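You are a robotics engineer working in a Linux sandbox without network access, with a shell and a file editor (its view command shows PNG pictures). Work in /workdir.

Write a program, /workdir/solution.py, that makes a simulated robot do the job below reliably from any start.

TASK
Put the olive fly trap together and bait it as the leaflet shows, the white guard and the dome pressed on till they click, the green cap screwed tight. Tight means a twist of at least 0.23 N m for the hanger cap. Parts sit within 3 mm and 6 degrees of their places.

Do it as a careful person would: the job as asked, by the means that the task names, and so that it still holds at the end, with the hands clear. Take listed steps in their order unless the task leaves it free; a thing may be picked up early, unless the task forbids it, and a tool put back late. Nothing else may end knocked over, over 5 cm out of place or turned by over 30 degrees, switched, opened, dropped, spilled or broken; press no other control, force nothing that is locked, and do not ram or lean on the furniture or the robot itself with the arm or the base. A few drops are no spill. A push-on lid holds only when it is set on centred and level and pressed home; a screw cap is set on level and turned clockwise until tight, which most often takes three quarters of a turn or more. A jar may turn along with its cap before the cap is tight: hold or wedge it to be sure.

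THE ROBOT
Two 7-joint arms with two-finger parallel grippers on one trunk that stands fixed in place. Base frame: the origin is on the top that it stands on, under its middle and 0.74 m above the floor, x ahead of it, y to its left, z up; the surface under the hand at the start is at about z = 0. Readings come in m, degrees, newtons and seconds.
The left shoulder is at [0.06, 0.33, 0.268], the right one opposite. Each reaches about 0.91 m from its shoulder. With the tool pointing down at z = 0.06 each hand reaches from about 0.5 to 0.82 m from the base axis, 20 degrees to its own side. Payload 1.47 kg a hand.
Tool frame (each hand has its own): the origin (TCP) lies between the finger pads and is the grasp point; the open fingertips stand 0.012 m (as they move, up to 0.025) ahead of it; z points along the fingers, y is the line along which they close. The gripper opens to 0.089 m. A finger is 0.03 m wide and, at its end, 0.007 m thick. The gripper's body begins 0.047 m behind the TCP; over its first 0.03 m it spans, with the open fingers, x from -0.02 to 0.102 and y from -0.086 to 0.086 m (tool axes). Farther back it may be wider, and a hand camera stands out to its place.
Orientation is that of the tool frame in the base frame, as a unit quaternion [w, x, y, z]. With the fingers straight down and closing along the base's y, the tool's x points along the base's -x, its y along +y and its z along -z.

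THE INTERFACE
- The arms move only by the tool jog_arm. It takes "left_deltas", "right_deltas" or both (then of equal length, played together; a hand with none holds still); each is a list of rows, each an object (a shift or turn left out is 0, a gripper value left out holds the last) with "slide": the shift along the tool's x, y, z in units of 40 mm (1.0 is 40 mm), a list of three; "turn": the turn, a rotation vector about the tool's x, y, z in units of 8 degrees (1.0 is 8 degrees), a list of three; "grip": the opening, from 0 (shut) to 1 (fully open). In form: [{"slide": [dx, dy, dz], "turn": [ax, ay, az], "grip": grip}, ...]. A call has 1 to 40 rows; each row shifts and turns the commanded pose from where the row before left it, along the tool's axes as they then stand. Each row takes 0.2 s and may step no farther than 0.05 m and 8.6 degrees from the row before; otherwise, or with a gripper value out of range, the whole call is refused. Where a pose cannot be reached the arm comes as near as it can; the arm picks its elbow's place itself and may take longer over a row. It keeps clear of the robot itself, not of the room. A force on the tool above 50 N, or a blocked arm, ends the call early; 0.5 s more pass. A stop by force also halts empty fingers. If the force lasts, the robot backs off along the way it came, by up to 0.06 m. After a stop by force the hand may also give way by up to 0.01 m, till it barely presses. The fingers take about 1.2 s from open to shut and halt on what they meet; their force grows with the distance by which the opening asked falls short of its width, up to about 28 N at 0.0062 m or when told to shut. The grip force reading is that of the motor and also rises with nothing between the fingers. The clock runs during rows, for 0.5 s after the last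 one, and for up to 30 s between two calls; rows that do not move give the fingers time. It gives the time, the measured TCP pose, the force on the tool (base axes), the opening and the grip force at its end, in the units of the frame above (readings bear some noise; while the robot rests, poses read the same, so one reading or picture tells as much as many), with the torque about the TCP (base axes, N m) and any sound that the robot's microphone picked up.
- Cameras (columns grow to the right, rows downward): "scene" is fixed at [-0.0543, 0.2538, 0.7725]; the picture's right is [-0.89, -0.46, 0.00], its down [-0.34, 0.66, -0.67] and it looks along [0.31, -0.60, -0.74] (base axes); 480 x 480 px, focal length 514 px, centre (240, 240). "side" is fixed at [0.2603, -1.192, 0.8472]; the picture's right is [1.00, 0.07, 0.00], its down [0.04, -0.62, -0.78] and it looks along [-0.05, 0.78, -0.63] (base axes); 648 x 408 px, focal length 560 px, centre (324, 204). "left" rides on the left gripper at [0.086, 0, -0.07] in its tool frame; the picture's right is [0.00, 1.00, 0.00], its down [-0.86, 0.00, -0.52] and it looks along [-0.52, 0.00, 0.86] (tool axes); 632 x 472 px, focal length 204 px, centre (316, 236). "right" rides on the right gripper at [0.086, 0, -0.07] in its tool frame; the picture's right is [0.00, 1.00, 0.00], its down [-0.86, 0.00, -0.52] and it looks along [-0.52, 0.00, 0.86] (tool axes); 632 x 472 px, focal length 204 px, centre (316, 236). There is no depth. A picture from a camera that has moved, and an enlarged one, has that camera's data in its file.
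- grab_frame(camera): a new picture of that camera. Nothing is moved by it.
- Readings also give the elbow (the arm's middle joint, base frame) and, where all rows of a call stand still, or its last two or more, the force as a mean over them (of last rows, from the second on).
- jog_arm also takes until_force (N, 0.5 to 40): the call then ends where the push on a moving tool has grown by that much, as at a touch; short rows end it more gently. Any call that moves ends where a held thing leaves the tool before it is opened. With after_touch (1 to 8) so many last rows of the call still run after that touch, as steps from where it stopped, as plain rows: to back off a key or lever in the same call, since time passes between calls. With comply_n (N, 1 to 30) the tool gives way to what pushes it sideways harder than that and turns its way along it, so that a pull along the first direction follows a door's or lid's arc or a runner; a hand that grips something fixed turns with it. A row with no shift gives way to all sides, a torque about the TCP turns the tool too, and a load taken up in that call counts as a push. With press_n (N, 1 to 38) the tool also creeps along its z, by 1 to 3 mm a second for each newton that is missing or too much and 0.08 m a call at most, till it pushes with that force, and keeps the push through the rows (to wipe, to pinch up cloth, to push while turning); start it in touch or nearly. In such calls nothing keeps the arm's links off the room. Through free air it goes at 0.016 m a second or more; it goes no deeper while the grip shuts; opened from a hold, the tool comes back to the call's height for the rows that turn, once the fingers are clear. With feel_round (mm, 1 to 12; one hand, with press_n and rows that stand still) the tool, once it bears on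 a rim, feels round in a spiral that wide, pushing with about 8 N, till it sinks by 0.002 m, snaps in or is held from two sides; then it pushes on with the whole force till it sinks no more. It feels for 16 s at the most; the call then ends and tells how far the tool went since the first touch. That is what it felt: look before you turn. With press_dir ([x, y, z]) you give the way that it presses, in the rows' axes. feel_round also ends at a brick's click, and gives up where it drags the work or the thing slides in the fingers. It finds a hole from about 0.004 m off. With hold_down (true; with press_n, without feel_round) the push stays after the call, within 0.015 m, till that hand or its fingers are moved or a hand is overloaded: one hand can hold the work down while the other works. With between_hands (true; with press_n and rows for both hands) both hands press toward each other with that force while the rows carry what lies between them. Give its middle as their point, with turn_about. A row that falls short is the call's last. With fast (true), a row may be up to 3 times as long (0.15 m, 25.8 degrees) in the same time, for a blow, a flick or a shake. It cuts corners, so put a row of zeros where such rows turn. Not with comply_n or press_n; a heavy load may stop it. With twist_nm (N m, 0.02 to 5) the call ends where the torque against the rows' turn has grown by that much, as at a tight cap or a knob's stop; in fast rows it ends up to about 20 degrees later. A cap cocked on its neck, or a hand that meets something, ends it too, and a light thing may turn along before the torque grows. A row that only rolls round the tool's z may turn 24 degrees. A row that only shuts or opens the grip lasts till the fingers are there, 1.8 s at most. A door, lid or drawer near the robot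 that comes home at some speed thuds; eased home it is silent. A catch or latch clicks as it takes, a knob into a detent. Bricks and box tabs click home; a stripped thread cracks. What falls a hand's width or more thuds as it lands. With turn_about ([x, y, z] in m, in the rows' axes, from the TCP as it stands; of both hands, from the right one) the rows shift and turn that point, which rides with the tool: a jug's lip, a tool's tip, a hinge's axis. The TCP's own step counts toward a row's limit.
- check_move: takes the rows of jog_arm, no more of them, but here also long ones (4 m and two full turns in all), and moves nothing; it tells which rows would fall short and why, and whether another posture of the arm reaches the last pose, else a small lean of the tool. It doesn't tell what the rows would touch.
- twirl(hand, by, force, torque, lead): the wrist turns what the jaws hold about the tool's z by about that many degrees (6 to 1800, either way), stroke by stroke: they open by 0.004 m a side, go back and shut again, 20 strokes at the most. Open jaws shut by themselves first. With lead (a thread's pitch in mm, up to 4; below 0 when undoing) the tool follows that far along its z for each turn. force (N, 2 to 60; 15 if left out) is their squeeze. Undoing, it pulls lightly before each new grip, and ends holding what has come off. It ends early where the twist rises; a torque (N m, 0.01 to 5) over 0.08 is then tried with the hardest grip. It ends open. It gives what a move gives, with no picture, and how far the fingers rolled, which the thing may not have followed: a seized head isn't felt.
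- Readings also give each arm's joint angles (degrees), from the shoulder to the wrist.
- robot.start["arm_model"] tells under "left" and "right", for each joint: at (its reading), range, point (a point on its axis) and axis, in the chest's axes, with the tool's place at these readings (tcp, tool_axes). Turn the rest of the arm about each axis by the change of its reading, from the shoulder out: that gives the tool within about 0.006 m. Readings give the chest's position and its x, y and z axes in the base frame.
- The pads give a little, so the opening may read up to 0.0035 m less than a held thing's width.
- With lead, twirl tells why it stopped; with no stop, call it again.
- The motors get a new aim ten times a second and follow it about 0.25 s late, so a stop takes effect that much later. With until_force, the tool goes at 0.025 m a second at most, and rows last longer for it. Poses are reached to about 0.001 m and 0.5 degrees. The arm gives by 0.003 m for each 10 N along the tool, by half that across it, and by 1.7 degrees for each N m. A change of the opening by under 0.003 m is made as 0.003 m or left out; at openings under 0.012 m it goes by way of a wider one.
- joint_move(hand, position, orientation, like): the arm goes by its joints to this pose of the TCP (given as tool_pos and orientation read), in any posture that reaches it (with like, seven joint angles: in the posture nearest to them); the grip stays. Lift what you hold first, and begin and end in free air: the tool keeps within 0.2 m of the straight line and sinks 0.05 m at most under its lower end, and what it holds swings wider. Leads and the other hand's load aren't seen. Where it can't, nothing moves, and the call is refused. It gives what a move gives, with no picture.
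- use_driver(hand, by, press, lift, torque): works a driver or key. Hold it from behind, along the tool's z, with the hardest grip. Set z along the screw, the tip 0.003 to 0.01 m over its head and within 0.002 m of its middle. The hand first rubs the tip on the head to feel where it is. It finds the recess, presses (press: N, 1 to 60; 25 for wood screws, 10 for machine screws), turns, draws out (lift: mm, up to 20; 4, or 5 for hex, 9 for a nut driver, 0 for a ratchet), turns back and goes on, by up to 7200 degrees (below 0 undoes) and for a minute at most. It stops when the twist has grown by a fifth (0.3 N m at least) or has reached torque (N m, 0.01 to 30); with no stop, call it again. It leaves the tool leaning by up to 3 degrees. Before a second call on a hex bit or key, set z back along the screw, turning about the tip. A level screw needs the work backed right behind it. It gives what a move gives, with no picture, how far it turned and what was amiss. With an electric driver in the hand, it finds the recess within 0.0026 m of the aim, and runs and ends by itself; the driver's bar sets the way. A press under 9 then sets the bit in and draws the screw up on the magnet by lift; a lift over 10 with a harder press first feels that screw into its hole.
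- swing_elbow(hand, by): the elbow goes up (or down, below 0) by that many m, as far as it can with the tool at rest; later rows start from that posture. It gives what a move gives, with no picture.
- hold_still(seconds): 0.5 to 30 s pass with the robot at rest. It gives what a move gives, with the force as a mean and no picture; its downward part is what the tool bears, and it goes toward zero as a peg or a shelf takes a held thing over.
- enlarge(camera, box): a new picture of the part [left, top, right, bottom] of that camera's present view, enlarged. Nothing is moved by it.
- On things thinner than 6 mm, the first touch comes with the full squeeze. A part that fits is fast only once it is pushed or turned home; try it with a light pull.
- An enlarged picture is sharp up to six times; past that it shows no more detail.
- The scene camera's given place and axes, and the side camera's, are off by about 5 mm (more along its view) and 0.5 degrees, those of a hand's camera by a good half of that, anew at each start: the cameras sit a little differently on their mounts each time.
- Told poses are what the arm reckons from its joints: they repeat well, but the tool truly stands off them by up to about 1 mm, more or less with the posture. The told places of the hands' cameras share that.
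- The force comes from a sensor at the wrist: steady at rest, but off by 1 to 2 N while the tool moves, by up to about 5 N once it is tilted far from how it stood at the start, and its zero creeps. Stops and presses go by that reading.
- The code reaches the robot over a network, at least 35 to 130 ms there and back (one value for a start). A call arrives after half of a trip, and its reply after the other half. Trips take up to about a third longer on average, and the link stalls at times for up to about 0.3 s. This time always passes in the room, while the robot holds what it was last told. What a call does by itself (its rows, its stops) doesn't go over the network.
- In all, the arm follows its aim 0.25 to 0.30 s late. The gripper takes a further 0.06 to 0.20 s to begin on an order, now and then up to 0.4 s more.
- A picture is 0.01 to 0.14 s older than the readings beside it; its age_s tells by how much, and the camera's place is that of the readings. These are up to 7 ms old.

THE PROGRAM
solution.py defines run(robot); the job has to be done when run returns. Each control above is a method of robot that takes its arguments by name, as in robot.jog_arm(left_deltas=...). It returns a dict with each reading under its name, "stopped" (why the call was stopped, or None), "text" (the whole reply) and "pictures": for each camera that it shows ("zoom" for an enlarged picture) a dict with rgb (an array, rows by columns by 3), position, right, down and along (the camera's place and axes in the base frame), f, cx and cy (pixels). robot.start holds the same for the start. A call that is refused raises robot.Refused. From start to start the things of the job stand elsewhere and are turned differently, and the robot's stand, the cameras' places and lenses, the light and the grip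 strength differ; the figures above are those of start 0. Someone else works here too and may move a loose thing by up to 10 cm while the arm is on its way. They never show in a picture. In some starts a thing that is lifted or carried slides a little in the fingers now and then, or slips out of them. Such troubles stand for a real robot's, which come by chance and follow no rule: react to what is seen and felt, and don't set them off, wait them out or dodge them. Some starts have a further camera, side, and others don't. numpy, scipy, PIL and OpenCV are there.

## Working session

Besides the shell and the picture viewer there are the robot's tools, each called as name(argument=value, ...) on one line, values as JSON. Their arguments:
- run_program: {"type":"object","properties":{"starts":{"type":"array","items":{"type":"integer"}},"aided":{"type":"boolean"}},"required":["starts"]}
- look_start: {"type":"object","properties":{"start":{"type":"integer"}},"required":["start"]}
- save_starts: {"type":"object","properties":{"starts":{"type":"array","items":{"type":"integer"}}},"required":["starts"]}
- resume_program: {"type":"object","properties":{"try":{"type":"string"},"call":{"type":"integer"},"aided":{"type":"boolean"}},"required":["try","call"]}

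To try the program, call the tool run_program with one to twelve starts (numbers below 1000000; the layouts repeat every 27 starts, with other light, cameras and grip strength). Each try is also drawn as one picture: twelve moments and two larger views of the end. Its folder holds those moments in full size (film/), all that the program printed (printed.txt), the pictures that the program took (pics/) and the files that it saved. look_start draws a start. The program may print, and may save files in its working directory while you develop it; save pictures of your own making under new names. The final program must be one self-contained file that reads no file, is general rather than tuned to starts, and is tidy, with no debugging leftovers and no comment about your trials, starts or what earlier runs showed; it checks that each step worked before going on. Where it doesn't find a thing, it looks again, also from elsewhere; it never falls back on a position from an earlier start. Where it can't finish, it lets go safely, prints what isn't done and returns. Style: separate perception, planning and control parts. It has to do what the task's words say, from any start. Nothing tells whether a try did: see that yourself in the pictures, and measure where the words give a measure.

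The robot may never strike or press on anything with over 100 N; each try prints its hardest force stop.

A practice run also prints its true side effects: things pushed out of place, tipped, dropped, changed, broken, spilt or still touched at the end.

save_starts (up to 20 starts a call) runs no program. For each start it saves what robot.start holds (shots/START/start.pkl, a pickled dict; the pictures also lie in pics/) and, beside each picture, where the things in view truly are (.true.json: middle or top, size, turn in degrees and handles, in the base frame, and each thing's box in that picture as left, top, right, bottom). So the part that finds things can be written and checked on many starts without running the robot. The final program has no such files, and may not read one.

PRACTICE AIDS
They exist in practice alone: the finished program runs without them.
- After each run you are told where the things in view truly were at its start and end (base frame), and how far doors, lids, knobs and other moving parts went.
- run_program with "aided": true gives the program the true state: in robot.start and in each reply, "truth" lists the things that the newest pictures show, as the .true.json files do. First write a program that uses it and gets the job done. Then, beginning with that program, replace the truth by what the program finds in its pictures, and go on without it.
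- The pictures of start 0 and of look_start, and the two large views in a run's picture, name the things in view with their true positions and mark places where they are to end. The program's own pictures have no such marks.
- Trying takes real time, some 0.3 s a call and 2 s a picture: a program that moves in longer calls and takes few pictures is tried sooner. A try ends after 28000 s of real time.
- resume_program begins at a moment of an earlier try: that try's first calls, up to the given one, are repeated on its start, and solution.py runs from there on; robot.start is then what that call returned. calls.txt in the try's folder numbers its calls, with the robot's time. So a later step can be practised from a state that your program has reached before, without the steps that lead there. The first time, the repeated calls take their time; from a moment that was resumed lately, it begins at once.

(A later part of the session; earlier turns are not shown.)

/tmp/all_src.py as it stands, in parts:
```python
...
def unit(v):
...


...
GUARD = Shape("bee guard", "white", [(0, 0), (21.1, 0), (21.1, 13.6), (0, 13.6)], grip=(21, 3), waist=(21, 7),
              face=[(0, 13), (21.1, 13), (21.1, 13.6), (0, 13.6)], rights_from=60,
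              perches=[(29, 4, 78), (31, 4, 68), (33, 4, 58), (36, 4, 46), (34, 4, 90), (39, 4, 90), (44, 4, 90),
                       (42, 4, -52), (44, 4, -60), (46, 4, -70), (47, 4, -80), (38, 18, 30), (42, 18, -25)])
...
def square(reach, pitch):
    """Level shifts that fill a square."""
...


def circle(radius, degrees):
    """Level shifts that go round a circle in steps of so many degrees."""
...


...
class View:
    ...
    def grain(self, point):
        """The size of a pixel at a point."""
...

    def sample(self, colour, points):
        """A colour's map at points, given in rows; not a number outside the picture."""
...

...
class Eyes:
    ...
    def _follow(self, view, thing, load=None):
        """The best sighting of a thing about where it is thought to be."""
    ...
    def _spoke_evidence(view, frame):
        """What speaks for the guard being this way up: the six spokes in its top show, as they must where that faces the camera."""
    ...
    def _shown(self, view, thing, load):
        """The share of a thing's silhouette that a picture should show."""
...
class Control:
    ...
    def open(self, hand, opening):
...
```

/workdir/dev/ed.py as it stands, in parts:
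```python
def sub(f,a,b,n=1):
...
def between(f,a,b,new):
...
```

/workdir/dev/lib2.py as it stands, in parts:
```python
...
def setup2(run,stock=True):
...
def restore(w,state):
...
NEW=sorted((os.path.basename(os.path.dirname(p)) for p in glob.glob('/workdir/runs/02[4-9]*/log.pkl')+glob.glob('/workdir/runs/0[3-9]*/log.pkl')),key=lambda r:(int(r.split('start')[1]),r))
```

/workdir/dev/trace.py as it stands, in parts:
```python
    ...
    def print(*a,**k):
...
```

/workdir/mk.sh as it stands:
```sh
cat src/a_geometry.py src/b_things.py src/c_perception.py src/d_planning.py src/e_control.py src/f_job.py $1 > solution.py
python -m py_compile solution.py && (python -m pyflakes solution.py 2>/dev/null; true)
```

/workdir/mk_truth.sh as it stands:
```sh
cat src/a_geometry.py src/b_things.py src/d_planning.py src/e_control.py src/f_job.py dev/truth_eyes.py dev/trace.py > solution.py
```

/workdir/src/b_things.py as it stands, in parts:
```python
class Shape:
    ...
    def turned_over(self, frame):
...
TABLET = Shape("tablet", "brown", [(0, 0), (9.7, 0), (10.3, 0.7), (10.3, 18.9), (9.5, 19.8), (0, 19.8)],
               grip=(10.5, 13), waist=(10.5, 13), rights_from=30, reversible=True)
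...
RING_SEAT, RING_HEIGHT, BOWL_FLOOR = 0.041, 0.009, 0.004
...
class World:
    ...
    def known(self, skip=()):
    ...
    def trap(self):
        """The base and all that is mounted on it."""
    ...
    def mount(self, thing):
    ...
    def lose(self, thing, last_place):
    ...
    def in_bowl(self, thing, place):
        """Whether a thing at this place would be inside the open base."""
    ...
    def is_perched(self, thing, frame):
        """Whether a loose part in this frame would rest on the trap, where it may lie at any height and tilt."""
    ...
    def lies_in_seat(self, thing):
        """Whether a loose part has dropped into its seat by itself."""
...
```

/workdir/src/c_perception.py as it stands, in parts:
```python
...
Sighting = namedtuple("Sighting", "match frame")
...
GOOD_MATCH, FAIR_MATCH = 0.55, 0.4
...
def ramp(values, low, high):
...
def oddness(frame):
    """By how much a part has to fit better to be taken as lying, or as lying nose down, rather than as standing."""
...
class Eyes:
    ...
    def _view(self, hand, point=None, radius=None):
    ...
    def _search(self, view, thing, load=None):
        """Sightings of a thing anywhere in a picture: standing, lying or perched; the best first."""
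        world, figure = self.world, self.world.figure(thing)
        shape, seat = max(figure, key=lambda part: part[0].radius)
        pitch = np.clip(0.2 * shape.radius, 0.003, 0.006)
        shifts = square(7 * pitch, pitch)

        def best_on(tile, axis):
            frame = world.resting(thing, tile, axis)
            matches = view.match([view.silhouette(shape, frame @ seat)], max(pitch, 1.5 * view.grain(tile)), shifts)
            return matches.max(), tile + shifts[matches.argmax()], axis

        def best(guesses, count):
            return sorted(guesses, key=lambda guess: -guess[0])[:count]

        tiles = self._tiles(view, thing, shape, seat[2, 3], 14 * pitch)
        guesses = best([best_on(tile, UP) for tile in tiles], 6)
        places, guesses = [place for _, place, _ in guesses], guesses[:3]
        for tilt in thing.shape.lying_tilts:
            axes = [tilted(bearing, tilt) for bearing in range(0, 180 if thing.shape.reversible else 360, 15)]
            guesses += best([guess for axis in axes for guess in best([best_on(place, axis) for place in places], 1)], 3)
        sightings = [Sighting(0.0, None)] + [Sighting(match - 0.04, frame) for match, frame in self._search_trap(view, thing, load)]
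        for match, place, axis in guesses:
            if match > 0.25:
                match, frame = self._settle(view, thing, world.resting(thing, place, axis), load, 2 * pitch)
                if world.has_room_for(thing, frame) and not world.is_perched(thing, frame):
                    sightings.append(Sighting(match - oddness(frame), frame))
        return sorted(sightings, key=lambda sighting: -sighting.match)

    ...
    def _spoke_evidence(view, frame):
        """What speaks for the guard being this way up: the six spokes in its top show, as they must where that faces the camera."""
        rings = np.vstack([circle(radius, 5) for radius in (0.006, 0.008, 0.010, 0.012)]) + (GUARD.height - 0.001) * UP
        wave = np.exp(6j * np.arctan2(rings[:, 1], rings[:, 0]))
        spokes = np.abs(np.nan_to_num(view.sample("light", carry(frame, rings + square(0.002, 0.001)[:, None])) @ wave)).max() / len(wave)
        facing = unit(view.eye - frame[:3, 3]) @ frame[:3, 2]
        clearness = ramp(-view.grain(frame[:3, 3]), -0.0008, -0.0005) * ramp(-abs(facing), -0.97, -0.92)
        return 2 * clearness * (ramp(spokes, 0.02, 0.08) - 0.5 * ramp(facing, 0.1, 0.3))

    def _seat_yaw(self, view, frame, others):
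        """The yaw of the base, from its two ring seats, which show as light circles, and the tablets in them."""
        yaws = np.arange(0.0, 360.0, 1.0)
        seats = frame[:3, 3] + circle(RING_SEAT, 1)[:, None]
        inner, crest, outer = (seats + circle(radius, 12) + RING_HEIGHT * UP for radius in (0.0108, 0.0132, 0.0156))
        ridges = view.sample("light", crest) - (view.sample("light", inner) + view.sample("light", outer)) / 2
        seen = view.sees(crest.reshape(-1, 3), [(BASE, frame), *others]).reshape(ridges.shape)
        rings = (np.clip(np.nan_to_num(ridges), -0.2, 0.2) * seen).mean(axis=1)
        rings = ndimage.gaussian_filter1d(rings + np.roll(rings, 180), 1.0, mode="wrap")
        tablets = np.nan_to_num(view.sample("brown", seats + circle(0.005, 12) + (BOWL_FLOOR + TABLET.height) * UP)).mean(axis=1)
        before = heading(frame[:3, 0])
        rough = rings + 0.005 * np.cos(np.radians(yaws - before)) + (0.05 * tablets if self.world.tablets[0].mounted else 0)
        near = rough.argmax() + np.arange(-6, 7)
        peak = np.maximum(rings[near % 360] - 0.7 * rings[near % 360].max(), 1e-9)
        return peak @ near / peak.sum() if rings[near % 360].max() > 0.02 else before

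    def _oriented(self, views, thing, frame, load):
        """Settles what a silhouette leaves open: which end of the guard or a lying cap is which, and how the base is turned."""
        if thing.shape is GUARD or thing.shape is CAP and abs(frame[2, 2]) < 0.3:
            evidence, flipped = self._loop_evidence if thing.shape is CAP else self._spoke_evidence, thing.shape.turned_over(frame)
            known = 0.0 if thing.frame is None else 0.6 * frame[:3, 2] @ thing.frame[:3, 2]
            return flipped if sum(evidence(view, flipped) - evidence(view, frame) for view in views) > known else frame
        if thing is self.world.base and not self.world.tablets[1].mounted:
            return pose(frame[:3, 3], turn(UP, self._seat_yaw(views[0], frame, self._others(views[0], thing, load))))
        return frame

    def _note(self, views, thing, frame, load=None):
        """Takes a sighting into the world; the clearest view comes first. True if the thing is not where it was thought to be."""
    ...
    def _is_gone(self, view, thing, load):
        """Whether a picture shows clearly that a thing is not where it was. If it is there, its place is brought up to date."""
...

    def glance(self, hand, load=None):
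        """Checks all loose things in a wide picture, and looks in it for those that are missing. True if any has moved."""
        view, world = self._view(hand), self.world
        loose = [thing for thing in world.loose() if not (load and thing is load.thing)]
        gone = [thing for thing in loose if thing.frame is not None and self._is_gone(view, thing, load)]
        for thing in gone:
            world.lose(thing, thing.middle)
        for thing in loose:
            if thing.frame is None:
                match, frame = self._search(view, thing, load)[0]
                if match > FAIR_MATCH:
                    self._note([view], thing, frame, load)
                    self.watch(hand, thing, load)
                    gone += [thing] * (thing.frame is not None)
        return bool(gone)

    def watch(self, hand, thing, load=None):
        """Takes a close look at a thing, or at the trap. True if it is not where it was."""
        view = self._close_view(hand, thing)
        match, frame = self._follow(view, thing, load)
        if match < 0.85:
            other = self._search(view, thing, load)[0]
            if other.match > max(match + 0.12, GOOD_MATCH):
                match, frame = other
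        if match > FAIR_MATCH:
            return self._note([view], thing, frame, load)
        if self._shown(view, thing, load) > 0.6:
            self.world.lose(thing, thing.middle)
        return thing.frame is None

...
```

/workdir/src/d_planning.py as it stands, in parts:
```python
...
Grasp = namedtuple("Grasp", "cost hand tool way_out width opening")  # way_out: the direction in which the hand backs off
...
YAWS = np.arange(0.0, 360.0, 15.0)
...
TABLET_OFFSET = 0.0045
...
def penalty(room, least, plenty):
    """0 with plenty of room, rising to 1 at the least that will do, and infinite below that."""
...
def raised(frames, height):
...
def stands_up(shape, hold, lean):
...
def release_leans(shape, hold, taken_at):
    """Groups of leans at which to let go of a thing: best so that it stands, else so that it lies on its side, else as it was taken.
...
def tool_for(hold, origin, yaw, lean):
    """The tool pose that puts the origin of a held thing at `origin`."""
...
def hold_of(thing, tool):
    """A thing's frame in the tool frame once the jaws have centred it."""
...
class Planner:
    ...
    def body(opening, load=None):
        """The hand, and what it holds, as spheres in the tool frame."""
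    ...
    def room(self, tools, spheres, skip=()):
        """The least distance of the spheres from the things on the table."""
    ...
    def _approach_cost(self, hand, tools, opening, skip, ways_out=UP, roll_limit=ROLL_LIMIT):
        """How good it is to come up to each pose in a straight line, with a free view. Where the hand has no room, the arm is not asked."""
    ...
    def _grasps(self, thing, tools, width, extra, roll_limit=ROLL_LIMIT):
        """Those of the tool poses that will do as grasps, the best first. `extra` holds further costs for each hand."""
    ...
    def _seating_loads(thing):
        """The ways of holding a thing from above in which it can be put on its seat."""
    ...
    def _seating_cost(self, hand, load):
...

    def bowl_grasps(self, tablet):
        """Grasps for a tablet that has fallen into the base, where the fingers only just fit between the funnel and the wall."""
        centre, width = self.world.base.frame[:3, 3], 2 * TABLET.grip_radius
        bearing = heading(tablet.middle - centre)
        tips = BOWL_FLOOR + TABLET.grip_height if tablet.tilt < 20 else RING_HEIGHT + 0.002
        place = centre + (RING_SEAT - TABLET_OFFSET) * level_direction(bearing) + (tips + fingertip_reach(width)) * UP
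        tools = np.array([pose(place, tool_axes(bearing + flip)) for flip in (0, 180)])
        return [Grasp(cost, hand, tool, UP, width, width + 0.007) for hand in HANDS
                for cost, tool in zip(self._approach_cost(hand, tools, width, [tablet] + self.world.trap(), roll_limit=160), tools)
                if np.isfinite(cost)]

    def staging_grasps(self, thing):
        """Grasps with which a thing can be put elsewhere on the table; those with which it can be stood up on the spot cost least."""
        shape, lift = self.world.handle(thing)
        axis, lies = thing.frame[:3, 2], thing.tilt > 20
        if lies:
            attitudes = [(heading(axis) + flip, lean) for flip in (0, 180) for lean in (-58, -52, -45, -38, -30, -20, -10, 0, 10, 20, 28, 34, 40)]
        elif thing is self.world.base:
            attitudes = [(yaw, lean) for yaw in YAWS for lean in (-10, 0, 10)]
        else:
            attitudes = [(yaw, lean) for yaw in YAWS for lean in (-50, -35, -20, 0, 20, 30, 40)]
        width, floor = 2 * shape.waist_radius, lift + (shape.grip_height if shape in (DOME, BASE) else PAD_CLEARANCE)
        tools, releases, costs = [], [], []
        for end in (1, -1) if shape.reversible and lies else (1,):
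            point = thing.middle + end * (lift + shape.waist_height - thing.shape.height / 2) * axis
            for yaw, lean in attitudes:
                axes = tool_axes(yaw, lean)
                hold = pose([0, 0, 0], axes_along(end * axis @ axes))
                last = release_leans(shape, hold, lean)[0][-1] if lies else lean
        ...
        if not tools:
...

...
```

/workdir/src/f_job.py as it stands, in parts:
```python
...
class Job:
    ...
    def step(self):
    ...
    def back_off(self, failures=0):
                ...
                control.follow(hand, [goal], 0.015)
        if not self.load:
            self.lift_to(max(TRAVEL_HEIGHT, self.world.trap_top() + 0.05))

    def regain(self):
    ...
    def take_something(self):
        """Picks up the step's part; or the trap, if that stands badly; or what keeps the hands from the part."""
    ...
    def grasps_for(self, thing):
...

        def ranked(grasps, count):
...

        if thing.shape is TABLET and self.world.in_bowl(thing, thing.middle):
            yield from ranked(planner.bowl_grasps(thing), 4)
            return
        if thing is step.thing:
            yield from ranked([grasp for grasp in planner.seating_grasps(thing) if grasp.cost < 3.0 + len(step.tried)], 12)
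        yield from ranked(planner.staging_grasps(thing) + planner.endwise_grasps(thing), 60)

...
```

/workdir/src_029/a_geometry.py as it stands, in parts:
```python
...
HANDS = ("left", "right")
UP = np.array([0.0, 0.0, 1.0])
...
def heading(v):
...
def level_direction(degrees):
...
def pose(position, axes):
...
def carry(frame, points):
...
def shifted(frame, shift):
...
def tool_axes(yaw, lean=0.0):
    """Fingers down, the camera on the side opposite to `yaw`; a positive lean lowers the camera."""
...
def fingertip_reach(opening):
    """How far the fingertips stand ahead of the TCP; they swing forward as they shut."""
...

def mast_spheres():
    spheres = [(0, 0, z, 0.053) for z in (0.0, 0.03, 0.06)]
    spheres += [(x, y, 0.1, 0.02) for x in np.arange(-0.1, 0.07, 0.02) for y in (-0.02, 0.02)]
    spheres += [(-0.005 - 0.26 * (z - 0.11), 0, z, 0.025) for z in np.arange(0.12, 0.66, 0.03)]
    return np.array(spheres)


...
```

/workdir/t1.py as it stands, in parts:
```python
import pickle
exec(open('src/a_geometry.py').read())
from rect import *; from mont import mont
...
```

```bash
cd /workdir && cat dev/drop.py; cat u1.py; cat dev/lib2.py; cat s5.py; cat dev/ed.py; ls runs
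```

```text
def run(robot):
    import time; t=time.time()
    d=pickle.load(open('/workdir/runs/%s/log.pkl'%CFG['run'],'rb')) if CFG.get('blob') is None else pickle.loads(CFG['blob'])
    start=dict(d['start']); start.update({k:v for k,v in robot.hold_still(seconds=0.5).items() if k!='pictures'})
    start['pictures']={h:robot.grab_frame(camera=h)['pictures'][h] for h in HANDS}
    class P:
        def __getattr__(s,k):
            f=getattr(robot,k)
            if k not in('grab_frame','enlarge'): return f
            def g(**kw):
                r=f(**kw); TRUTH[len(LOG)]=r.get('truth'); return r
            return g
    TRUTH={}; p=P(); p.start=start
    job=Job(p); w=job.world; S=d['stock']; l=d['entry']
    job.eyes.table_colours,job.eyes.mounts,w.leaflet_front,w.box_front=S['colours'],S['mounts'],S['leaflet'],S['boxes']; STOCK.update(S)
    for th,f,s in zip(w.things,l['after']['frames'],l['after']['seats']): th.frame,th.mounted=f,s is not None
    job.hand=l['hand']; job.steps=job.steps[CFG['step']:CFG['step']+CFG.get('count',1)]
    drops=list(CFG['drops']); line_up=Job.line_up
    def hooked(s):
        if drops and s.load.thing is s.step.thing and s.planner.placings(s.hand,s.load):
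            dist,bearing=drops.pop(0); step=s.step
            for _,tool in s.planner.placings(s.hand,s.load):
                goal=shifted(raised(tool,w.trap_top()+0.018-step.home),dist/1000*level_direction(bearing))
                if s.travel(goal): break
            print('=== FORCED DROP',step.shape.name,dist,bearing,'time',s.control.reading['time'])
            s.control.open(s.hand,s.load.width+0.006); s.control.robot.hold_still(seconds=1.0); s.control.rise(s.hand,0.03); s.control.shut(s.hand,1.0)
            step.tried.clear(); step.returns=0
            raise Setback('it slipped out of the fingers')
        return line_up(s)
    Job.line_up=hooked
    global TRIES
    TRIES=CFG.get('tries',6)+3*len(drops)
    job.survey=lambda: True
    try:
        if CFG.get('only'):
            try: job.mount()
            except Setback as e: print(e); job.regain()
            job.lift_to(0.27); place=job.step.thing.last_place*[1,1,0]
            for tool in job.planner.viewpoints(job.hand,place,0.27,back=0.03)[:3]:
                if job.reach(tool): job.eyes.shoot(job.hand); job.eyes.shoot(job.hand,place+[0,0,0.04],job.step.shape.extent+0.04)
            print([x for x in TRUTH[len(LOG)-1] or [] if job.step.shape.name in x['name'] or 'base' in x['name']])
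        else: job.run()
    finally:
        pickle.dump(dict(log=LOG,stock=STOCK,truth=TRUTH,start={k:v for k,v in start.items() if k!='pictures'}),open('log.pkl','wb')); print('real',round(time.time()-t),'cpu',round(time.process_time()),'pictures',len(LOG))
exec(open('/workdir/dev/lib2.py').read())
ims=[]
for run in sys.argv[1:]:
    d=load(run); arms=arms_of(d['start']); c=FakeControl(); c.l=d['log'][0]; w=World(np.vstack([mast_spheres(),column_spheres(arms)]))
    class R(FakeRobot):
        def __init__(s,c,d): s.c=c; s.start={'pictures':{h:picture(d['log'][0]) for h in HANDS}}
    e=Eyes(R(c,d),c,arms,w); S=d['stock']; e.table_colours,e.mounts,w.leaflet_front,w.box_front=S['colours'],S['mounts'],S['leaflet'],S['boxes']
    for i,l in list(enumerate(d['log']))[-6:]:
        c.l=l; restore(w,l); th=next(t for t in w.things if t.frame is None); th.last_place=w.base.middle
        tr=[x for x in d['truth'][len(d['log'])-1] if th.shape.name in x['name']][0]
        v=e._view(l['hand']); t=time.time(); s=e._search(v,th); t=time.time()-t
        if s[0].frame is None: print(run,i,'none'); continue
        ev=(e._spoke_evidence(v,s[0].frame),e._spoke_evidence(v,GUARD.turned_over(s[0].frame)))
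        e._note([v],th,s[0].frame)
        print(run,i,'%.1fs'%t,np.round([x.match for x in s[:4]],2),'err',((th.middle-tr['centre'])*1000).round(1),'tilt %.0f/%d h %.0f'%(th.tilt,tr['tilt'],heading(th.frame[:3,2])),np.round(ev,2),'base shown %.2f match %.2f'%(e._shown(v,w.base,None),e._follow(v,w.base).match))
        if i%2==0: ims.append(draw(v,rgb(l).copy(),[v.silhouette(th.shape,th.frame)],r=2))
ims=[cv2.resize(i,(400,300)) for i in ims]
while len(ims)%3: ims.append(ims[0]*0)
cv2.imwrite('v/a.png',np.vstack([np.hstack(ims[i:i+3]) for i in range(0,len(ims),3)])[...,::-1])
exec(open('/workdir/dev/lib.py').read())
import json
def truth_of(start):
    out={}
    for f in glob.glob(f'/workdir/shots/{start%27}/pics/*.true.json'):
        for t in json.load(open(f))['things']: out[(t['name'],tuple(np.round(t['centre'],2)))]=t
    return list(out.values())
def setup2(run,stock=True):
    d=load(run); arms=arms_of(d['start']); c=FakeControl(); c.l=d['log'][0]; w=World(np.vstack([mast_spheres(),column_spheres(arms)]))
    class R(FakeRobot):
        def __init__(s,c,d): s.c=c; s.start={'pictures':{h:picture(next(l for l in d['log'] if l['hand']==h)) for h in HANDS}}
    e=Eyes(R(c,d),c,arms,w); shots=[]
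    for l in d['log']:
        if l['tag']!='survey': break
        c.l=l; shots.append(e.shoot(l['hand']))
    if stock: e.take_stock(shots)
    else: S=d['stock']; e.table_colours,e.mounts,w.leaflet_front,w.box_front=S['colours'],S['mounts'],S['leaflet'],S['boxes']
    return d,c,w,e,shots,arms
def restore(w,state):
    for t,f,s in zip(w.things,state['frames'],state['seats']): t.frame,t.mounted=f,s is not None
NEW=sorted((os.path.basename(os.path.dirname(p)) for p in glob.glob('/workdir/runs/02[4-9]*/log.pkl')+glob.glob('/workdir/runs/0[3-9]*/log.pkl')),key=lambda r:(int(r.split('start')[1]),r))
import sys,glob,re
for f in sorted(glob.glob(f'runs/{sys.argv[1]}*/trace.txt'),key=lambda f:int(re.search(r'start(\d+)',f)[1])):
    L=open(f).read().split('\n'); print('==',f.split('/')[1],end=' ')
    q3=[abs(float(m[1])) for l in L if (m:=re.search(r'q3 (-?\d+)',l))][8:]; q6=[float(m[1]) for l in L if (m:=re.search(r'q6 (-?\d+)',l))]
    print('max q3 %.0f min q6 %.0f'%(max(q3),min(q6)),'CANNOT',sum('CANNOT' in l for l in L),'picks',sum('shut<pick' in l for l in L),'nudges',sum(re.search(r' [lr] insert<bring',l) is not None for l in L),'presses',sum('press_till_click' in l for l in L),'regrips',sum('shut<grip_cap' in l for l in L))
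    for l in L:
        if 'CHANGED' in l or 'LOST' in l or 'BUG' in l or ('-> False' in l and 'sits' in l) or (l and l[0]!=' ' and not l.startswith(('The','real'))): print('   ',re.sub(' +',' ',l)[:150])
        elif '-> True' in l and 'sits' not in l: print('   ',re.sub(' +',' ',l)[:150])
def sub(f,a,b,n=1):
    s=open('/workdir/src/'+f).read(); assert s.count(a)>=1,(f,a); assert n!=1 or s.count(a)==1,(f,a,s.count(a)); open('/workdir/src/'+f,'w').write(s.replace(a,b))
def between(f,a,b,new):
    s=open('/workdir/src/'+f).read(); assert s.count(a)==1,(f,a,s.count(a)); i=s.index(a); j=s.index(b,i) if b else len(s); open('/workdir/src/'+f,'w').write(s[:i]+new+s[j:])
002_start0
003_start0
004_start2
005_start2
006_start2
007_start2
008_start0
009_start0
010_start0
011_start0
012_start0
013_start0
014_start0
015_start0
016_start0
017_start27
017_start54
017_start81
018_start108
018_start135
018_start27
019_start1
020_start1
021_start1
021_start2
021_start6
022_start1
023_start0
023_start10
023_start11
023_start12
023_start13
023_start29
023_start3
023_start4
023_start5
023_start7
023_start8
023_start9
024_start0
024_start1
025_start10
025_start11
025_start12
025_start13
025_start2
025_start3
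025_start4
025_start5
025_start6
025_start7
025_start8
025_start9
026_start5
027_start8
028_start12
028_start13
028_start2
028_start4
028_start5
028_start6
028_start8
028_start9
029_start28
029_start30
029_start31
029_start32
029_start33
029_start34
029_start35
029_start36
029_start37
029_start38
029_start39
029_start40
030_start34
031_start34
032_start32
033_start32
034_start32
035_start32
036_start32
037_start32
038_start32
```

```bash
cd /workdir && cat > /tmp/e.py <<'EOF'
exec(open('dev/ed.py').read())
between('c_perception.py','    def glance(self','    def watch(self','''    def _find(self, hand, view, thing, load):
        """Looks for a missing thing in a wide picture, and makes sure of it in a close one. True if it is found."""
        match, frame = self._search(view, thing, load)[0]
        if match > FAIR_MATCH:
            self._note([view], thing, frame, load)
            self.watch(hand, thing, load)
        return thing.frame is not None

    def glance(self, hand, load=None):
        """Looks in a wide picture for the things that are missing, and checks the other loose ones. True if any has moved."""
        view, world = self._view(hand), self.world
        loose = [thing for thing in world.loose() if not (load and thing is load.thing)]
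        found = [thing for thing in loose if thing.frame is None and self._find(hand, view, thing, load)]
        gone = [thing for thing in world.known(found) if thing in loose and self._is_gone(view, thing, load)]
        for thing in gone:
            world.lose(thing, thing.middle)
        for thing in gone:
            self._find(hand, view, thing, load)
        return bool(found or gone)

''')
sub('c_perception.py','''                    sightings.append(Sighting(match - oddness(frame), frame))
''','''                    strayed = 0.0 if thing.last_place is None else np.hypot(*(place - thing.last_place)[:2])
                    sightings.append(Sighting(match - oddness(frame) - 0.3 * ramp(strayed, 0.15, 0.4), frame))
''')
between('d_planning.py','    def bowl_grasps(self','    def staging_grasps(self','''    def slanted_grasps(self, thing):
        """Grasps along its axis, for a part that has come to rest aslant on the trap."""
        load, bearing = self._seating_loads(thing)[0], heading(thing.frame[:3, 2])
        attitudes = [(bearing + skew, -thing.tilt * np.cos(np.radians(skew))) for skew in YAWS
                     if thing.tilt * abs(np.sin(np.radians(skew))) < 8]
        tools = [tool_for(load.hold, thing.frame[:3, 3], yaw, lean) for yaw, lean in attitudes]
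        pads = carry(thing.frame, (thing.shape.grip_height + 0.006) * UP)
        tools = [shifted(tool, pads - carry(tool, (fingertip_reach(load.width) - 0.005) * UP)) for tool in tools]
        extra = {hand: min(self._seating_cost(hand, load), 3.0) + 8 * np.abs(np.array(tools)[:, :3, 1] @ thing.frame[:3, 2]) for hand in HANDS}
        return self._grasps(thing, tools, load.width, extra, 160)

    def bowl_grasps(self, thing):
        """Grasps for a part that has fallen into the base, where the fingers only just fit between the funnel and the wall."""
        shape, centre = thing.shape, self.world.base.frame[:3, 3]
        width = 2 * shape.grip_radius
        if shape is TABLET:
            bearing = heading(thing.middle - centre)
            tips = BOWL_FLOOR + TABLET.grip_height if thing.tilt < 20 else RING_HEIGHT + 0.002
            place = centre + (RING_SEAT - TABLET_OFFSET) * level_direction(bearing) + (tips + fingertip_reach(width)) * UP
            tools, extra = np.array([pose(place, tool_axes(bearing + flip)) for flip in (0, 180)]), 0.0
        else:
            ways = list(product((0, 180), (-30, -15, 0, 15, 30), np.arange(-0.018, 0.019, 0.003), (0.001, 0.006)))
            tools = np.array([tool_for(pose([x, 0, fingertip_reach(width) - back], np.eye(3)), thing.middle, heading(thing.frame[:3, 2]) + flip, lean)
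                              for flip, lean, x, back in ways])
            holds = [hold_of(thing, tool) for tool in tools]
            extra = [abs(lean) / 60 + (x / 0.012) ** 2 - 100 * back + 2 * (not stands_up(shape, hold, release_leans(shape, hold, lean)[0][0]))
                     for (_, lean, x, back), hold in zip(ways, holds)]
            extra += penalty(np.min([self.room(raised(tools, z), self.body(width + 0.007), [thing]) for z in (0, 0.01, 0.02)], axis=0), 0.0005, 0.004)
        return [Grasp(cost, hand, tool, UP, width, width + 0.007) for hand in HANDS
                for cost, tool in zip(extra + self._approach_cost(hand, tools, width, [thing] + self.world.trap(), roll_limit=160), tools)
                if np.isfinite(cost)]

''')
sub('d_planning.py','''            attitudes = [(heading(axis) + flip, lean) for flip in (0, 180) for lean in (-58, -52, -45, -38, -30, -20, -10, 0, 10, 20, 28, 34, 40)]
''','''            yaws = YAWS[::2] if thing.tilt > 160 else heading(axis) + np.array([0, 180])
            attitudes = list(product(yaws, (-58, -52, -45, -38, -30, -20, -10, 0, 10, 20, 28, 34, 40)))
''')
sub('f_job.py','''        if thing.shape is TABLET and self.world.in_bowl(thing, thing.middle):
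            yield from ranked(planner.bowl_grasps(thing), 4)
            return
        if thing is step.thing:
''','''        if self.world.is_perched(thing, thing.frame) and thing.tilt < 40:
            yield from ranked(planner.slanted_grasps(thing), 12)
        if self.world.in_bowl(thing, thing.middle):
            yield from ranked(planner.bowl_grasps(thing), 12)
            return
        if thing is step.thing:
''')
sub('f_job.py','''        if not self.load:
            self.take_something()
''','''        if self.world.lies_in_seat(step.thing) and not step.returns:
            self.world.mount(step.thing)
            return False
        if not self.load:
            self.take_something()
''')
sub('a_geometry.py','\n\n\n\n\ndef mast','\n\n\ndef mast') if '\n\n\n\n\ndef mast' in open('src/a_geometry.py').read() else None
EOF
python /tmp/e.py; tail -5 src/a_geometry.py | cat -A | cut -c1-50; head -5 src/b_things.py | cat -A | cut -c1-50; python mkdrop.py 029_start32 3 '[(40,30),(80,200),(8,100)]'
```

```text
$
def column_spheres(arms):$
    """The columns on which the arms stand."""$
    return np.array([(*arm.shoulder[:2], z, radius
                     for z, radius in ((-0.01, 0.0
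$
$
class Shape:$
    """A round part. All sizes are given in mm; he
$
029_start32 call 103
```

```bash
cd /workdir && cat > /tmp/e.py <<'EOF'
exec(open('dev/ed.py').read())
between('d_planning.py','    def slanted_grasps(self','    def bowl_grasps(self','''    def slanted_grasps(self, thing):
        """Grasps along its axis, for a part that has come to rest aslant on the trap."""
        load, axis = self._seating_loads(thing)[0], thing.frame[:3, 2]
        tips = carry(thing.frame, (thing.shape.grip_height + 0.001) * UP)
        axes = np.array([tool_axes(heading(axis) + skew, -thing.tilt * np.cos(np.radians(skew))) for skew in YAWS])
        tools = [pose(tips - fingertip_reach(load.width) * a[:, 2], a) for a in axes]
        extra = {hand: min(self._seating_cost(hand, load), 3.0) + penalty(-np.abs(axes[:, :, 1] @ axis), -0.14, 0) for hand in HANDS}
        return self._grasps(thing, tools, load.width, extra, 160)

''')
EOF
python /tmp/e.py; python mkdrop.py 029_start32 3 '[(40,30),(80,200),(8,100)]'
```

```text
029_start32 call 103
```

resume_program(try="029_start32", call=103)

```text
start 32: the program ran to its end; ended at 293 s after 111 calls; force stops 0; side effects: none; picture: runs/039_start32/film.png
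truly, at the start (base frame, m): fly trap base middle [0.189, 0.013, 0.021], turned 173.0 degrees; bait tablet middle [0.179, 0.145, 0.01], turned 30.0 degrees; bait tablet middle [0.419, 0.224, 0.01], turned -7.0 degrees; lure cage middle [0.229, 0.317, 0.024], turned 8.0 degrees; scent lure middle [0.308, 0.187, 0.026], turned -68.0 degrees; bee guard middle [0.381, 0.064, 0.007], turned 107.0 degrees; trap dome middle [0.295, -0.208, 0.054], turned 154.0 degrees; hanger cap middle [0.258, -0.379, 0.025], turned -148.0 degrees; fly trap leaflet middle [0.598, -0.001, 0.133], turned -94.0 degrees; left harvest box middle [0.59, 0.44, 0.038], turned -92.0 degrees; right harvest box middle [0.59, -0.44, 0.038], turned -88.0 degrees
truly, at the end (base frame, m): fly trap base middle [0.188, 0.019, 0.021], turned 173.0 degrees; bait tablet middle [0.148, 0.023, 0.014], turned 7.0 degrees; bait tablet middle [0.227, 0.013, 0.014], turned -104.0 degrees; lure cage middle [0.229, 0.317, 0.024], turned 8.0 degrees; scent lure middle [0.308, 0.187, 0.026], turned -68.0 degrees; bee guard middle [0.188, 0.019, 0.04], turned 152.0 degrees; trap dome middle [0.188, 0.019, 0.084], turned 56.0 degrees; hanger cap middle [0.258, -0.379, 0.025], turned -148.0 degrees
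=== FORCED DROP dome 40 30 time 170.6
dome: it slipped out of the fingers
=== FORCED DROP dome 80 200 time 192.6
dome: it slipped out of the fingers
=== FORCED DROP dome 8 100 time 235.2
dome: it slipped out of the fingers
The trap is put together and baited.
real 176 cpu 22 pictures 21
```

```bash
cd /workdir && grep -E '#|===|^[a-zA-Z]' runs/039_start32/trace.txt | cut -c1-170; python mkdrop.py 029_start32 2 '[(25,80),(35,260),(45,100),(30,10),(12,90),(60,270)]'
```

```text
     #0 glance  -> False  
     #1 watch dome -> False  dome [0.4, -1.1, 0.0] turn 0
     #2 refine dome -> None  dome [-0.1, 0.3, 0.0] turn 0
=== FORCED DROP dome 40 30 time 170.6
dome: it slipped out of the fingers
     #4 watch dome -> False  dome [-0.2, -0.2, -0.3] turn 1
     #3 glance  -> True  dome at [231.0, 43.0, 78.0] tilt 23 h 32
     #5 glance  -> False  
     #6 watch dome -> False  dome [-1.2, 0.4, -0.3] turn 1
     #7 refine dome -> None  dome [-0.0, 0.1, 0.1] turn 0
=== FORCED DROP dome 80 200 time 192.6
dome: it slipped out of the fingers
     #9 watch dome -> False  dome [-0.3, -0.4, -0.2] turn 1
     #8 glance  -> True  dome at [231.0, 43.0, 77.0] tilt 23 h 31
     #10 glance  -> False  
     #11 watch dome -> False  dome [-1.4, 0.5, -0.1] turn 1
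     #12 refine dome -> None  dome [0.2, -0.1, -0.0] turn 0
=== FORCED DROP dome 8 100 time 235.2
dome: it slipped out of the fingers
     #14 watch dome -> False  dome [-0.0, -0.0, -0.4] turn 1
     #13 glance  -> True  dome at [197.0, 61.0, 78.0] tilt 25 h 79
     #15 glance  -> False  
     #16 watch dome -> False  dome [-0.6, -0.7, -0.1] turn 0
     #17 refine dome -> None  dome [0.1, 0.2, 0.2] turn 0
     #18 hold dome -> same  
     #19 watch base -> False  base [-0.6, -0.2, 0.0] turn 0
     #20 sits dome -> True  base [0.0, 1.8, 0.0] turn 0
The trap is put together and baited.
real 176 cpu 22 pictures 21
029_start32 call 71
```

resume_program(try="029_start32", call=71, aided=true)

```text
start 32: the program ran to its end; ended at 579 s after 411 calls; force stops 0; side effects: none; picture: runs/040_start32/film.png
truly, at the start (base frame, m): fly trap base middle [0.189, 0.013, 0.021], turned 173.0 degrees; bait tablet middle [0.179, 0.145, 0.01], turned 30.0 degrees; bait tablet middle [0.419, 0.224, 0.01], turned -7.0 degrees; lure cage middle [0.229, 0.317, 0.024], turned 8.0 degrees; scent lure middle [0.308, 0.187, 0.026], turned -68.0 degrees; bee guard middle [0.381, 0.064, 0.007], turned 107.0 degrees; trap dome middle [0.295, -0.208, 0.054], turned 154.0 degrees; hanger cap middle [0.258, -0.379, 0.025], turned -148.0 degrees; fly trap leaflet middle [0.598, -0.001, 0.133], turned -94.0 degrees; left harvest box middle [0.59, 0.44, 0.038], turned -92.0 degrees; right harvest box middle [0.59, -0.44, 0.038], turned -88.0 degrees
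truly, at the end (base frame, m): fly trap base middle [0.311, 0.042, 0.021], turned 173.0 degrees; bait tablet middle [0.27, 0.046, 0.014], turned 9.0 degrees; bait tablet middle [0.351, 0.037, 0.014], turned -105.0 degrees; lure cage middle [0.229, 0.317, 0.024], turned 8.0 degrees; scent lure middle [0.308, 0.187, 0.026], turned -68.0 degrees; bee guard middle [0.371, -0.35, 0.007], turned 33.0 degrees; trap dome middle [0.295, -0.208, 0.054], turned 154.0 degrees; hanger cap middle [0.258, -0.379, 0.025], turned -148.0 degrees
bee guard: it is not where it was
bee guard: it is not where it was
bee guard: it is not where it was
bee guard: it is not where it was
bee guard: it is not where it was
bee guard: it is not where it was
bee guard: it is not where it was
bee guard: it is not where it was
bee guard: it slipped out of the fingers
bee guard: it is not where it was
bee guard: the fingers did not close on it as they should
bee guard: it is not where it was
bee guard: it is not where it was
Stopped: bee guard did not work out. Not done: bee guard.
real 451 cpu 41 pictures 74
```

```bash
cd /workdir && grep -E '#|===|^[a-zA-Z]' runs/040_start32/trace.txt | cut -c1-150 | head -50
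cat > u2.py <<'EOF'
exec(open('/workdir/dev/lib2.py').read())
rows=[];ims=[]
for run in [r for r in NEW if r[:3] in('028','029')]:
    d,c,w,e,shots,arms=setup2(run,False)
    for i,l in enumerate(d['log']):
        st=d['stock']['after'] if l['tag']=='survey' else l.get('after',l)
        if st['frames'][5] is None or st['seats'][5] is not None or l.get('load'): continue
        c.l=l; restore(w,st); v=e._view(l['hand']); th=w.guard
        if e._shown(v,th,None)<0.5: continue
        m,f=e._follow(v,th)
        if m<0.4: continue
        out=[]
        for fr in(f,GUARD.turned_over(f)):
            rings = np.vstack([circle(radius, 5) for radius in (0.006, 0.008, 0.010, 0.012)]) + (GUARD.height - 0.001) * UP
            wave = np.exp(6j * np.arctan2(rings[:, 1], rings[:, 0]))
            out.append(np.abs(np.nan_to_num(v.sample("light", carry(fr, rings + square(0.002, 0.001)[:, None])) @ wave)).max() / len(wave))
        rows.append((v.grain(f[:3,3])*1000,unit(v.eye-f[:3,3])[2],*out,e._spoke_evidence(v,f),e._spoke_evidence(v,GUARD.turned_over(f)),run,i,l['tag']))
pickle.dump(rows,open('/tmp/u2.pkl','wb'))
for r in sorted(rows):
    if r[0]<0.8: print('%.2f face %.2f  %.3f %.3f  ev %.2f %.2f %s %d %s'%r)
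EOF
python u2.py
```

```text
     #0 glance  -> False  
     #1 watch bee guard -> True  bee guard [-0.2, 0.9, 0.0] turn 180
bee guard: it is not where it was
     #2 glance  -> False  
     #3 watch bee guard -> False  bee guard [-0.5, -0.3, 0.0] turn 0
     #4 refine bee guard -> None  bee guard [-0.1, -0.3, 0.0] turn 0
     #5 hold bee guard -> same  
     #6 glance  -> False  dome [-0.3, -2.7, 0.0] turn 0
     #7 watch bee guard -> True  bee guard [-0.2, -0.1, -14.3] turn 94
bee guard: it is not where it was
     #8 glance  -> False  
     #9 watch bee guard -> False  bee guard [-0.6, 0.2, 0.0] turn 0
     #10 refine bee guard -> None  bee guard [-0.2, 0.4, -0.0] turn 0
     #11 hold bee guard -> same  
     #12 glance  -> False  
     #13 watch bee guard -> True  bee guard [0.6, -0.4, -14.3] turn 91
bee guard: it is not where it was
     #14 glance  -> False  
     #15 watch bee guard -> False  bee guard [0.3, 0.3, 0.0] turn 0
     #16 refine bee guard -> None  bee guard [-0.3, -0.2, 0.0] turn 0
     #17 hold bee guard -> same  
     #18 glance  -> False  
     #19 watch bee guard -> True  bee guard [-0.7, 1.1, -14.3] turn 106
bee guard: it is not where it was
     #20 glance  -> False  
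     #21 watch base -> False  base [-0.7, -1.0, 0.0] turn 0
     #22 refine base -> None  base [0.1, 0.1, 0.0] turn 0
     #23 hold base -> same  
     #24 glance  -> False  lure cage [1.7, -1.7, 0.0] turn 0
     #25 watch bee guard -> False  bee guard [0.1, -1.1, 0.0] turn 0
     #26 refine bee guard -> None  bee guard [0.2, 0.2, 0.0] turn 0
     #27 hold bee guard -> same  
     #28 glance  -> False  
     #29 watch bee guard -> True  bee guard [-0.3, 0.4, -14.3] turn 158
bee guard: it is not where it was
     #30 glance  -> False  
     #31 watch bee guard -> False  bee guard [-0.1, 0.1, -0.0] turn 0
     #32 refine bee guard -> None  bee guard [-0.1, 0.5, 0.0] turn 0
     #33 hold bee guard -> same  
     #34 glance  -> False  
     #35 watch bee guard -> True  bee guard [0.5, -0.8, -14.3] turn 99
bee guard: it is not where it was
     #36 glance  -> False  dome [2.0, -0.1, 0.0] turn 0
     #37 watch bee guard -> False  bee guard [0.5, -0.6, 0.0] turn 0
     #38 refine bee guard -> None  bee guard [-0.3, -1.2, 0.0] turn 0
     #39 hold bee guard -> same  
     #40 glance  -> False  bee guard [6.6, 4.0, 0.0] turn 0
     #41 watch bee guard -> True  bee guard [-7.2, -2.3, -14.3] turn 108
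bee guard: it is not where it was
     #42 glance  -> False  
0.19 face 0.90  0.752 0.259  ev 1.00 2.00 028_start13 25 watch
0.20 face 0.38  0.288 0.025  ev 1.00 0.17 028_start8 23 watch
0.20 face 0.84  0.757 0.285  ev 1.00 2.00 028_start12 26 watch
0.20 face 0.70  0.548 0.166  ev 1.00 2.00 028_start12 22 watch
0.20 face 0.54  0.430 0.188  ev 1.00 2.00 028_start12 23 refine
0.20 face 0.83  0.740 0.201  ev 1.00 2.00 028_start4 28 watch
0.20 face 0.38  0.287 0.018  ev 1.00 0.00 029_start35 23 watch
0.20 face 0.84  0.735 0.223  ev 1.00 2.00 028_start5 19 watch
0.21 face 0.85  0.736 0.241  ev 1.00 2.00 028_start9 26 watch
0.21 face 0.68  0.511 0.167  ev 1.00 2.00 029_start39 22 watch
0.21 face 0.83  0.761 0.222  ev 1.00 2.00 028_start13 27 watch
0.21 face 0.84  0.676 0.262  ev 1.00 2.00 028_start8 26 watch
0.21 face 0.84  0.727 0.234  ev 1.00 2.00 029_start28 25 watch
0.21 face 0.84  0.718 0.202  ev 1.00 2.00 029_start31 30 watch
0.21 face 0.75  0.706 0.215  ev 1.00 2.00 028_start12 27 refine
0.21 face 0.84  0.771 0.184  ev 1.00 2.00 029_start32 19 watch
0.21 face 0.84  0.640 0.267  ev 1.00 2.00 029_start33 27 watch
0.21 face 0.52  0.389 0.146  ev 1.00 2.00 029_start39 23 refine
0.21 face 0.84  0.587 0.149  ev 1.00 2.00 029_start34 23 watch
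0.21 face 0.74  0.653 0.173  ev 1.00 2.00 028_start4 29 refine
0.21 face 0.83  0.520 0.206  ev 1.00 2.00 029_start35 26 watch
0.21 face 0.83  0.737 0.222  ev 1.00 2.00 029_start40 32 watch
0.21 face 0.84  0.780 0.220  ev 1.00 2.00 029_start30 23 watch
0.21 face 0.85  0.828 0.225  ev 1.00 2.00 028_start6 32 watch
0.21 face 0.75  0.638 0.174  ev 1.00 2.00 028_start5 20 refine
0.21 face 0.83  0.643 0.246  ev 1.00 2.00 029_start36 26 watch
0.21 face 0.83  0.777 0.274  ev 1.00 2.00 028_start2 22 watch
0.21 face 0.83  0.643 0.202  ev 1.00 2.00 029_start39 26 watch
0.21 face 0.83  0.798 0.248  ev 1.00 2.00 029_start38 32 watch
0.21 face 0.84  0.652 0.164  ev 1.00 2.00 029_start37 31 watch
0.22 face 0.74  0.682 0.178  ev 1.00 2.00 028_start13 28 refine
0.22 face 0.76  0.593 0.169  ev 1.00 2.00 028_start9 27 refine
0.22 face 0.41  0.330 0.029  ev 1.00 0.30 028_start6 29 refine
0.22 face 0.58  0.506 0.163  ev 1.00 2.00 029_start38 28 watch
0.22 face 0.75  0.652 0.184  ev 1.00 2.00 029_start28 26 refine
0.22 face 0.39  0.390 0.013  ev 1.00 0.00 029_start38 29 refine
0.22 face 0.60  0.517 0.143  ev 1.00 2.00 028_start6 28 watch
0.22 face 0.75  0.586 0.162  ev 1.00 2.00 029_start31 31 refine
0.22 face 0.75  0.667 0.182  ev 1.00 2.00 029_start32 20 refine
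0.22 face 0.74  0.585 0.172  ev 1.00 2.00 028_start8 27 refine
0.22 face 0.75  0.465 0.185  ev 1.00 2.00 029_start35 27 refine
0.22 face 0.75  0.592 0.179  ev 1.00 2.00 029_start33 28 refine
0.22 face 0.74  0.627 0.148  ev 1.00 2.00 029_start40 33 refine
0.22 face 0.75  0.429 0.120  ev 1.00 2.00 029_start34 24 refine
0.22 face 0.76  0.700 0.174  ev 1.00 2.00 028_start6 33 refine
0.22 face 0.75  0.566 0.179  ev 1.00 2.00 029_start36 27 refine
0.22 face 0.75  0.665 0.161  ev 1.00 2.00 029_start30 24 refine
0.22 face 0.74  0.636 0.166  ev 1.00 2.00 028_start2 23 refine
0.23 face 0.74  0.696 0.196  ev 1.00 2.00 029_start38 33 refine
0.23 face 0.75  0.548 0.159  ev 1.00 2.00 029_start39 27 refine
0.23 face 0.75  0.581 0.139  ev 1.00 2.00 029_start37 32 refine
0.23 face 0.52  0.321 0.082  ev 1.00 2.00 029_start33 13 watch
0.24 face 0.52  0.334 0.089  ev 1.00 2.00 028_start6 7 watch
0.26 face 0.37  0.284 0.028  ev 1.00 0.25 029_start33 14 refine
0.27 face 0.38  0.294 0.042  ev 1.00 0.72 028_start6 8 refine
0.30 face 1.00  0.569 0.558  ev 0.00 0.00 029_start33 25 watch
0.50 face 0.69  0.667 0.151  ev 1.00 2.00 028_start12 20 sits
0.50 face 0.69  0.719 0.163  ev 0.98 2.00 029_start39 20 sits
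0.56 face 0.78  0.763 0.139  ev 0.80 1.81 028_start12 14 sits
0.56 face 0.79  0.784 0.156  ev 0.79 1.79 029_start39 11 sits
0.57 face 0.59  0.000 0.127  ev -0.76 1.63 029_start30 15 sits
0.63 face 0.69  0.000 0.162  ev -0.58 1.34 029_start30 21 sits
0.69 face 0.51  0.233 0.060  ev 0.36 0.55 028_start13 17 sits
0.72 face 0.49  0.390 0.056  ev 0.28 0.39 029_start40 15 sits
0.72 face 0.62  0.515 0.155  ev 0.27 0.70 028_start13 23 sits
0.74 face 0.61  0.459 0.142  ev 0.21 0.58 028_start2 11 sits
0.75 face 0.62  0.384 0.129  ev 0.18 0.53 028_start4 13 sits
0.75 face 0.60  0.474 0.169  ev 0.18 0.51 029_start28 23 sits
0.75 face 0.60  0.469 0.145  ev 0.17 0.50 029_start40 28 sits
0.75 face 0.52  0.289 0.040  ev 0.16 0.14 029_start38 7 watch
0.76 face 0.62  0.233 0.126  ev 0.13 0.42 029_start37 19 sits
```

```bash
cd /workdir && cat > /tmp/e.py <<'EOF'
exec(open('dev/ed.py').read())
between('c_perception.py','''        """What speaks for the guard being this way up''','    def _seat_yaw','''        """What speaks for the guard being this way up: the six spokes in its top show there."""
        rings = np.vstack([circle(radius, 5) for radius in (0.006, 0.008, 0.010, 0.012)]) + (GUARD.height - 0.001) * UP
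        wave = np.exp(6j * np.arctan2(rings[:, 1], rings[:, 0]))
        spokes = np.abs(view.sample("light", carry(frame, rings + square(0.002, 0.001)[:, None])) @ wave).max() / len(wave)
        return np.log(spokes + 0.02) * ramp(-view.grain(frame[:3, 3]), -0.0009, -0.0005)

''')
sub('c_perception.py','sum(evidence(view, flipped) - evidence(view, frame) for view in views) > known','np.nansum([evidence(view, flipped) - evidence(view, frame) for view in views]) > known')
EOF
python /tmp/e.py; python u2.py | awk '{d=$8-$7; if (d>-0.6 || $7=="nan" || $8=="nan") print}'; python u1.py 03{5..8}_start32
```

```text
0.19 face 0.90  0.752 0.259  ev -0.26 nan 028_start13 25 watch
0.30 face 1.00  0.569 0.558  ev -0.53 -0.55 029_start33 25 watch
0.50 face 0.69  0.667 0.151  ev nan -1.77 028_start12 20 sits
0.56 face 0.78  0.763 0.139  ev nan -1.70 028_start12 14 sits
0.57 face 0.59  0.000 0.127  ev nan nan 029_start30 15 sits
0.63 face 0.69  0.000 0.162  ev nan nan 029_start30 21 sits
0.74 face 0.61  0.459 0.142  ev -0.30 -0.85 028_start2 11 sits
0.75 face 0.62  0.384 0.129  ev -0.35 -0.85 028_start4 13 sits
0.75 face 0.60  0.474 0.169  ev -0.27 -0.74 029_start28 23 sits
0.75 face 0.60  0.469 0.145  ev -0.27 -0.79 029_start40 28 sits
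0.76 face 0.62  0.233 0.126  ev -0.47 -0.78 029_start37 19 sits
035_start32 3 1.4s [0.83 0.82 0.79 0.79] err [0.5 0.5 0.2] tilt 79/53 h 77 [-0. -0.] base shown 1.00 match 0.79
035_start32 4 1.0s [0.53 0.52 0.52 0.48] err [-0.3 -1.8 -0.2] tilt 90/53 h -106 [-3.56 -1.71] base shown 0.73 match 1.00
035_start32 5 1.5s [0.8  0.78 0.76 0.76] err [-0.   1.7  0. ] tilt 91/53 h 85 [-0. -0.] base shown 1.00 match 0.71
035_start32 6 0.9s [0.52 0.52 0.51 0.47] err [-0.1 -0.1  0.6] tilt 55/53 h -108 [-1.03 -2.72] base shown 0.71 match 1.00
035_start32 7 1.4s [0.78 0.77 0.77 0.62] err [-0.4 -0.6 -0.6] tilt 55/53 h -106 [-0. -0.] base shown 1.00 match 0.65
035_start32 8 1.3s [0.55 0.53 0.51 0.48] err [-2.8 -4.  -1.5] tilt 43/53 h 97 [-1.86 -1.88] base shown 0.66 match 1.00
036_start32 3 1.5s [0.82 0.8  0.79 0.78] err [ 0.3 -1.1 -1.7] tilt 66/111 h -92 [-0. -0.] base shown 1.00 match 0.81
036_start32 4 1.2s [0.81 0.8  0.8  0.8 ] err [ 0.3 -0.8 -1.5] tilt 68/111 h -90 [-3.03 -3.64] base shown 0.87 match 1.00
036_start32 5 1.5s [0.74 0.73 0.73 0.72] err [ 0.3 -1.  -1.7] tilt 66/111 h -90 [-0. -0.] base shown 1.00 match 0.86
036_start32 6 1.2s [0.82 0.82 0.82 0.82] err [ 0.4 -0.6  0. ] tilt 69/111 h -91 [-3.4  nan] base shown 0.79 match 1.00
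036_start32 7 1.5s [0.65 0.65 0.65 0.64] err [-0.2  0.  -0.6] tilt 66/111 h -93 [-0. -0.] base shown 1.00 match 0.64
036_start32 8 1.2s [0.78 0.77 0.76 0.76] err [-0.3 -0.3 -1.7] tilt 69/111 h -91 [-2.9  -3.23] base shown 0.77 match 1.00
037_start32 3 1.4s [0.81 0.76 0.73 0.73] err [-0.9  4.1 -0.1] tilt 84/111 h -79 [-0. -0.] base shown 1.00 match 0.88
037_start32 4 1.2s [0.78 0.77 0.77 0.77] err [-0.1 -0.2 -0.7] tilt 69/111 h -74 [-2.96 -3.68] base shown 0.45 match 0.87
037_start32 5 1.4s [0.9  0.89 0.73 0.71] err [-0.7  3.1 -0.1] tilt 83/111 h -74 [-0. -0.] base shown 1.00 match 0.96
037_start32 6 1.2s [0.72 0.71 0.71 0.69] err [ 0.4 -0.2  0. ] tilt 70/111 h -74 [-3.43 -3.63] base shown 0.47 match 0.93
037_start32 7 1.5s [0.7  0.7  0.67 0.67] err [-0.4  0.  -0. ] tilt 69/111 h -75 [-0. -0.] base shown 1.00 match 0.72
037_start32 8 1.2s [0.65 0.65 0.64 0.64] err [-0.1  0.2 -0.1] tilt 70/111 h -75 [-2.81 -3.26] base shown 0.52 match 1.00
038_start32 3 1.4s [0.94 0.94 0.53 0.53] err [ 0.2 -0.2 -0.2] tilt 0/0 h 0 [-0. -0.] base shown 1.00 match 0.69
038_start32 4 1.0s [0.94 0.94 0.22 0.22] err [ 0.2 -0.1 -0.2] tilt 180/0 h 0 [-0.26 -0.26] base shown 0.00 match 0.00
038_start32 5 1.3s [0.94 0.94 0.56 0.56] err [ 0.2  0.  -0.2] tilt 0/0 h 0 [-0. -0.] base shown 1.00 match 0.74
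038_start32 6 1.0s [0.94 0.94 0.22 0.22] err [ 0.3 -0.2 -0.2] tilt 0/0 h 0 [-0.28 -0.3 ] base shown 0.00 match 0.00
038_start32 7 1.5s [0.94 0.94 0.58 0.34] err [ 0.2  0.2 -0.2] tilt 0/0 h 0 [-0. -0.] base shown 0.82 match 0.64
038_start32 8 1.0s [0.94 0.94 0.25 0.25] err [ 0.1  0.1 -0.2] tilt 0/0 h 0 [-0.3  -0.31] base shown 0.00 match 0.00
```

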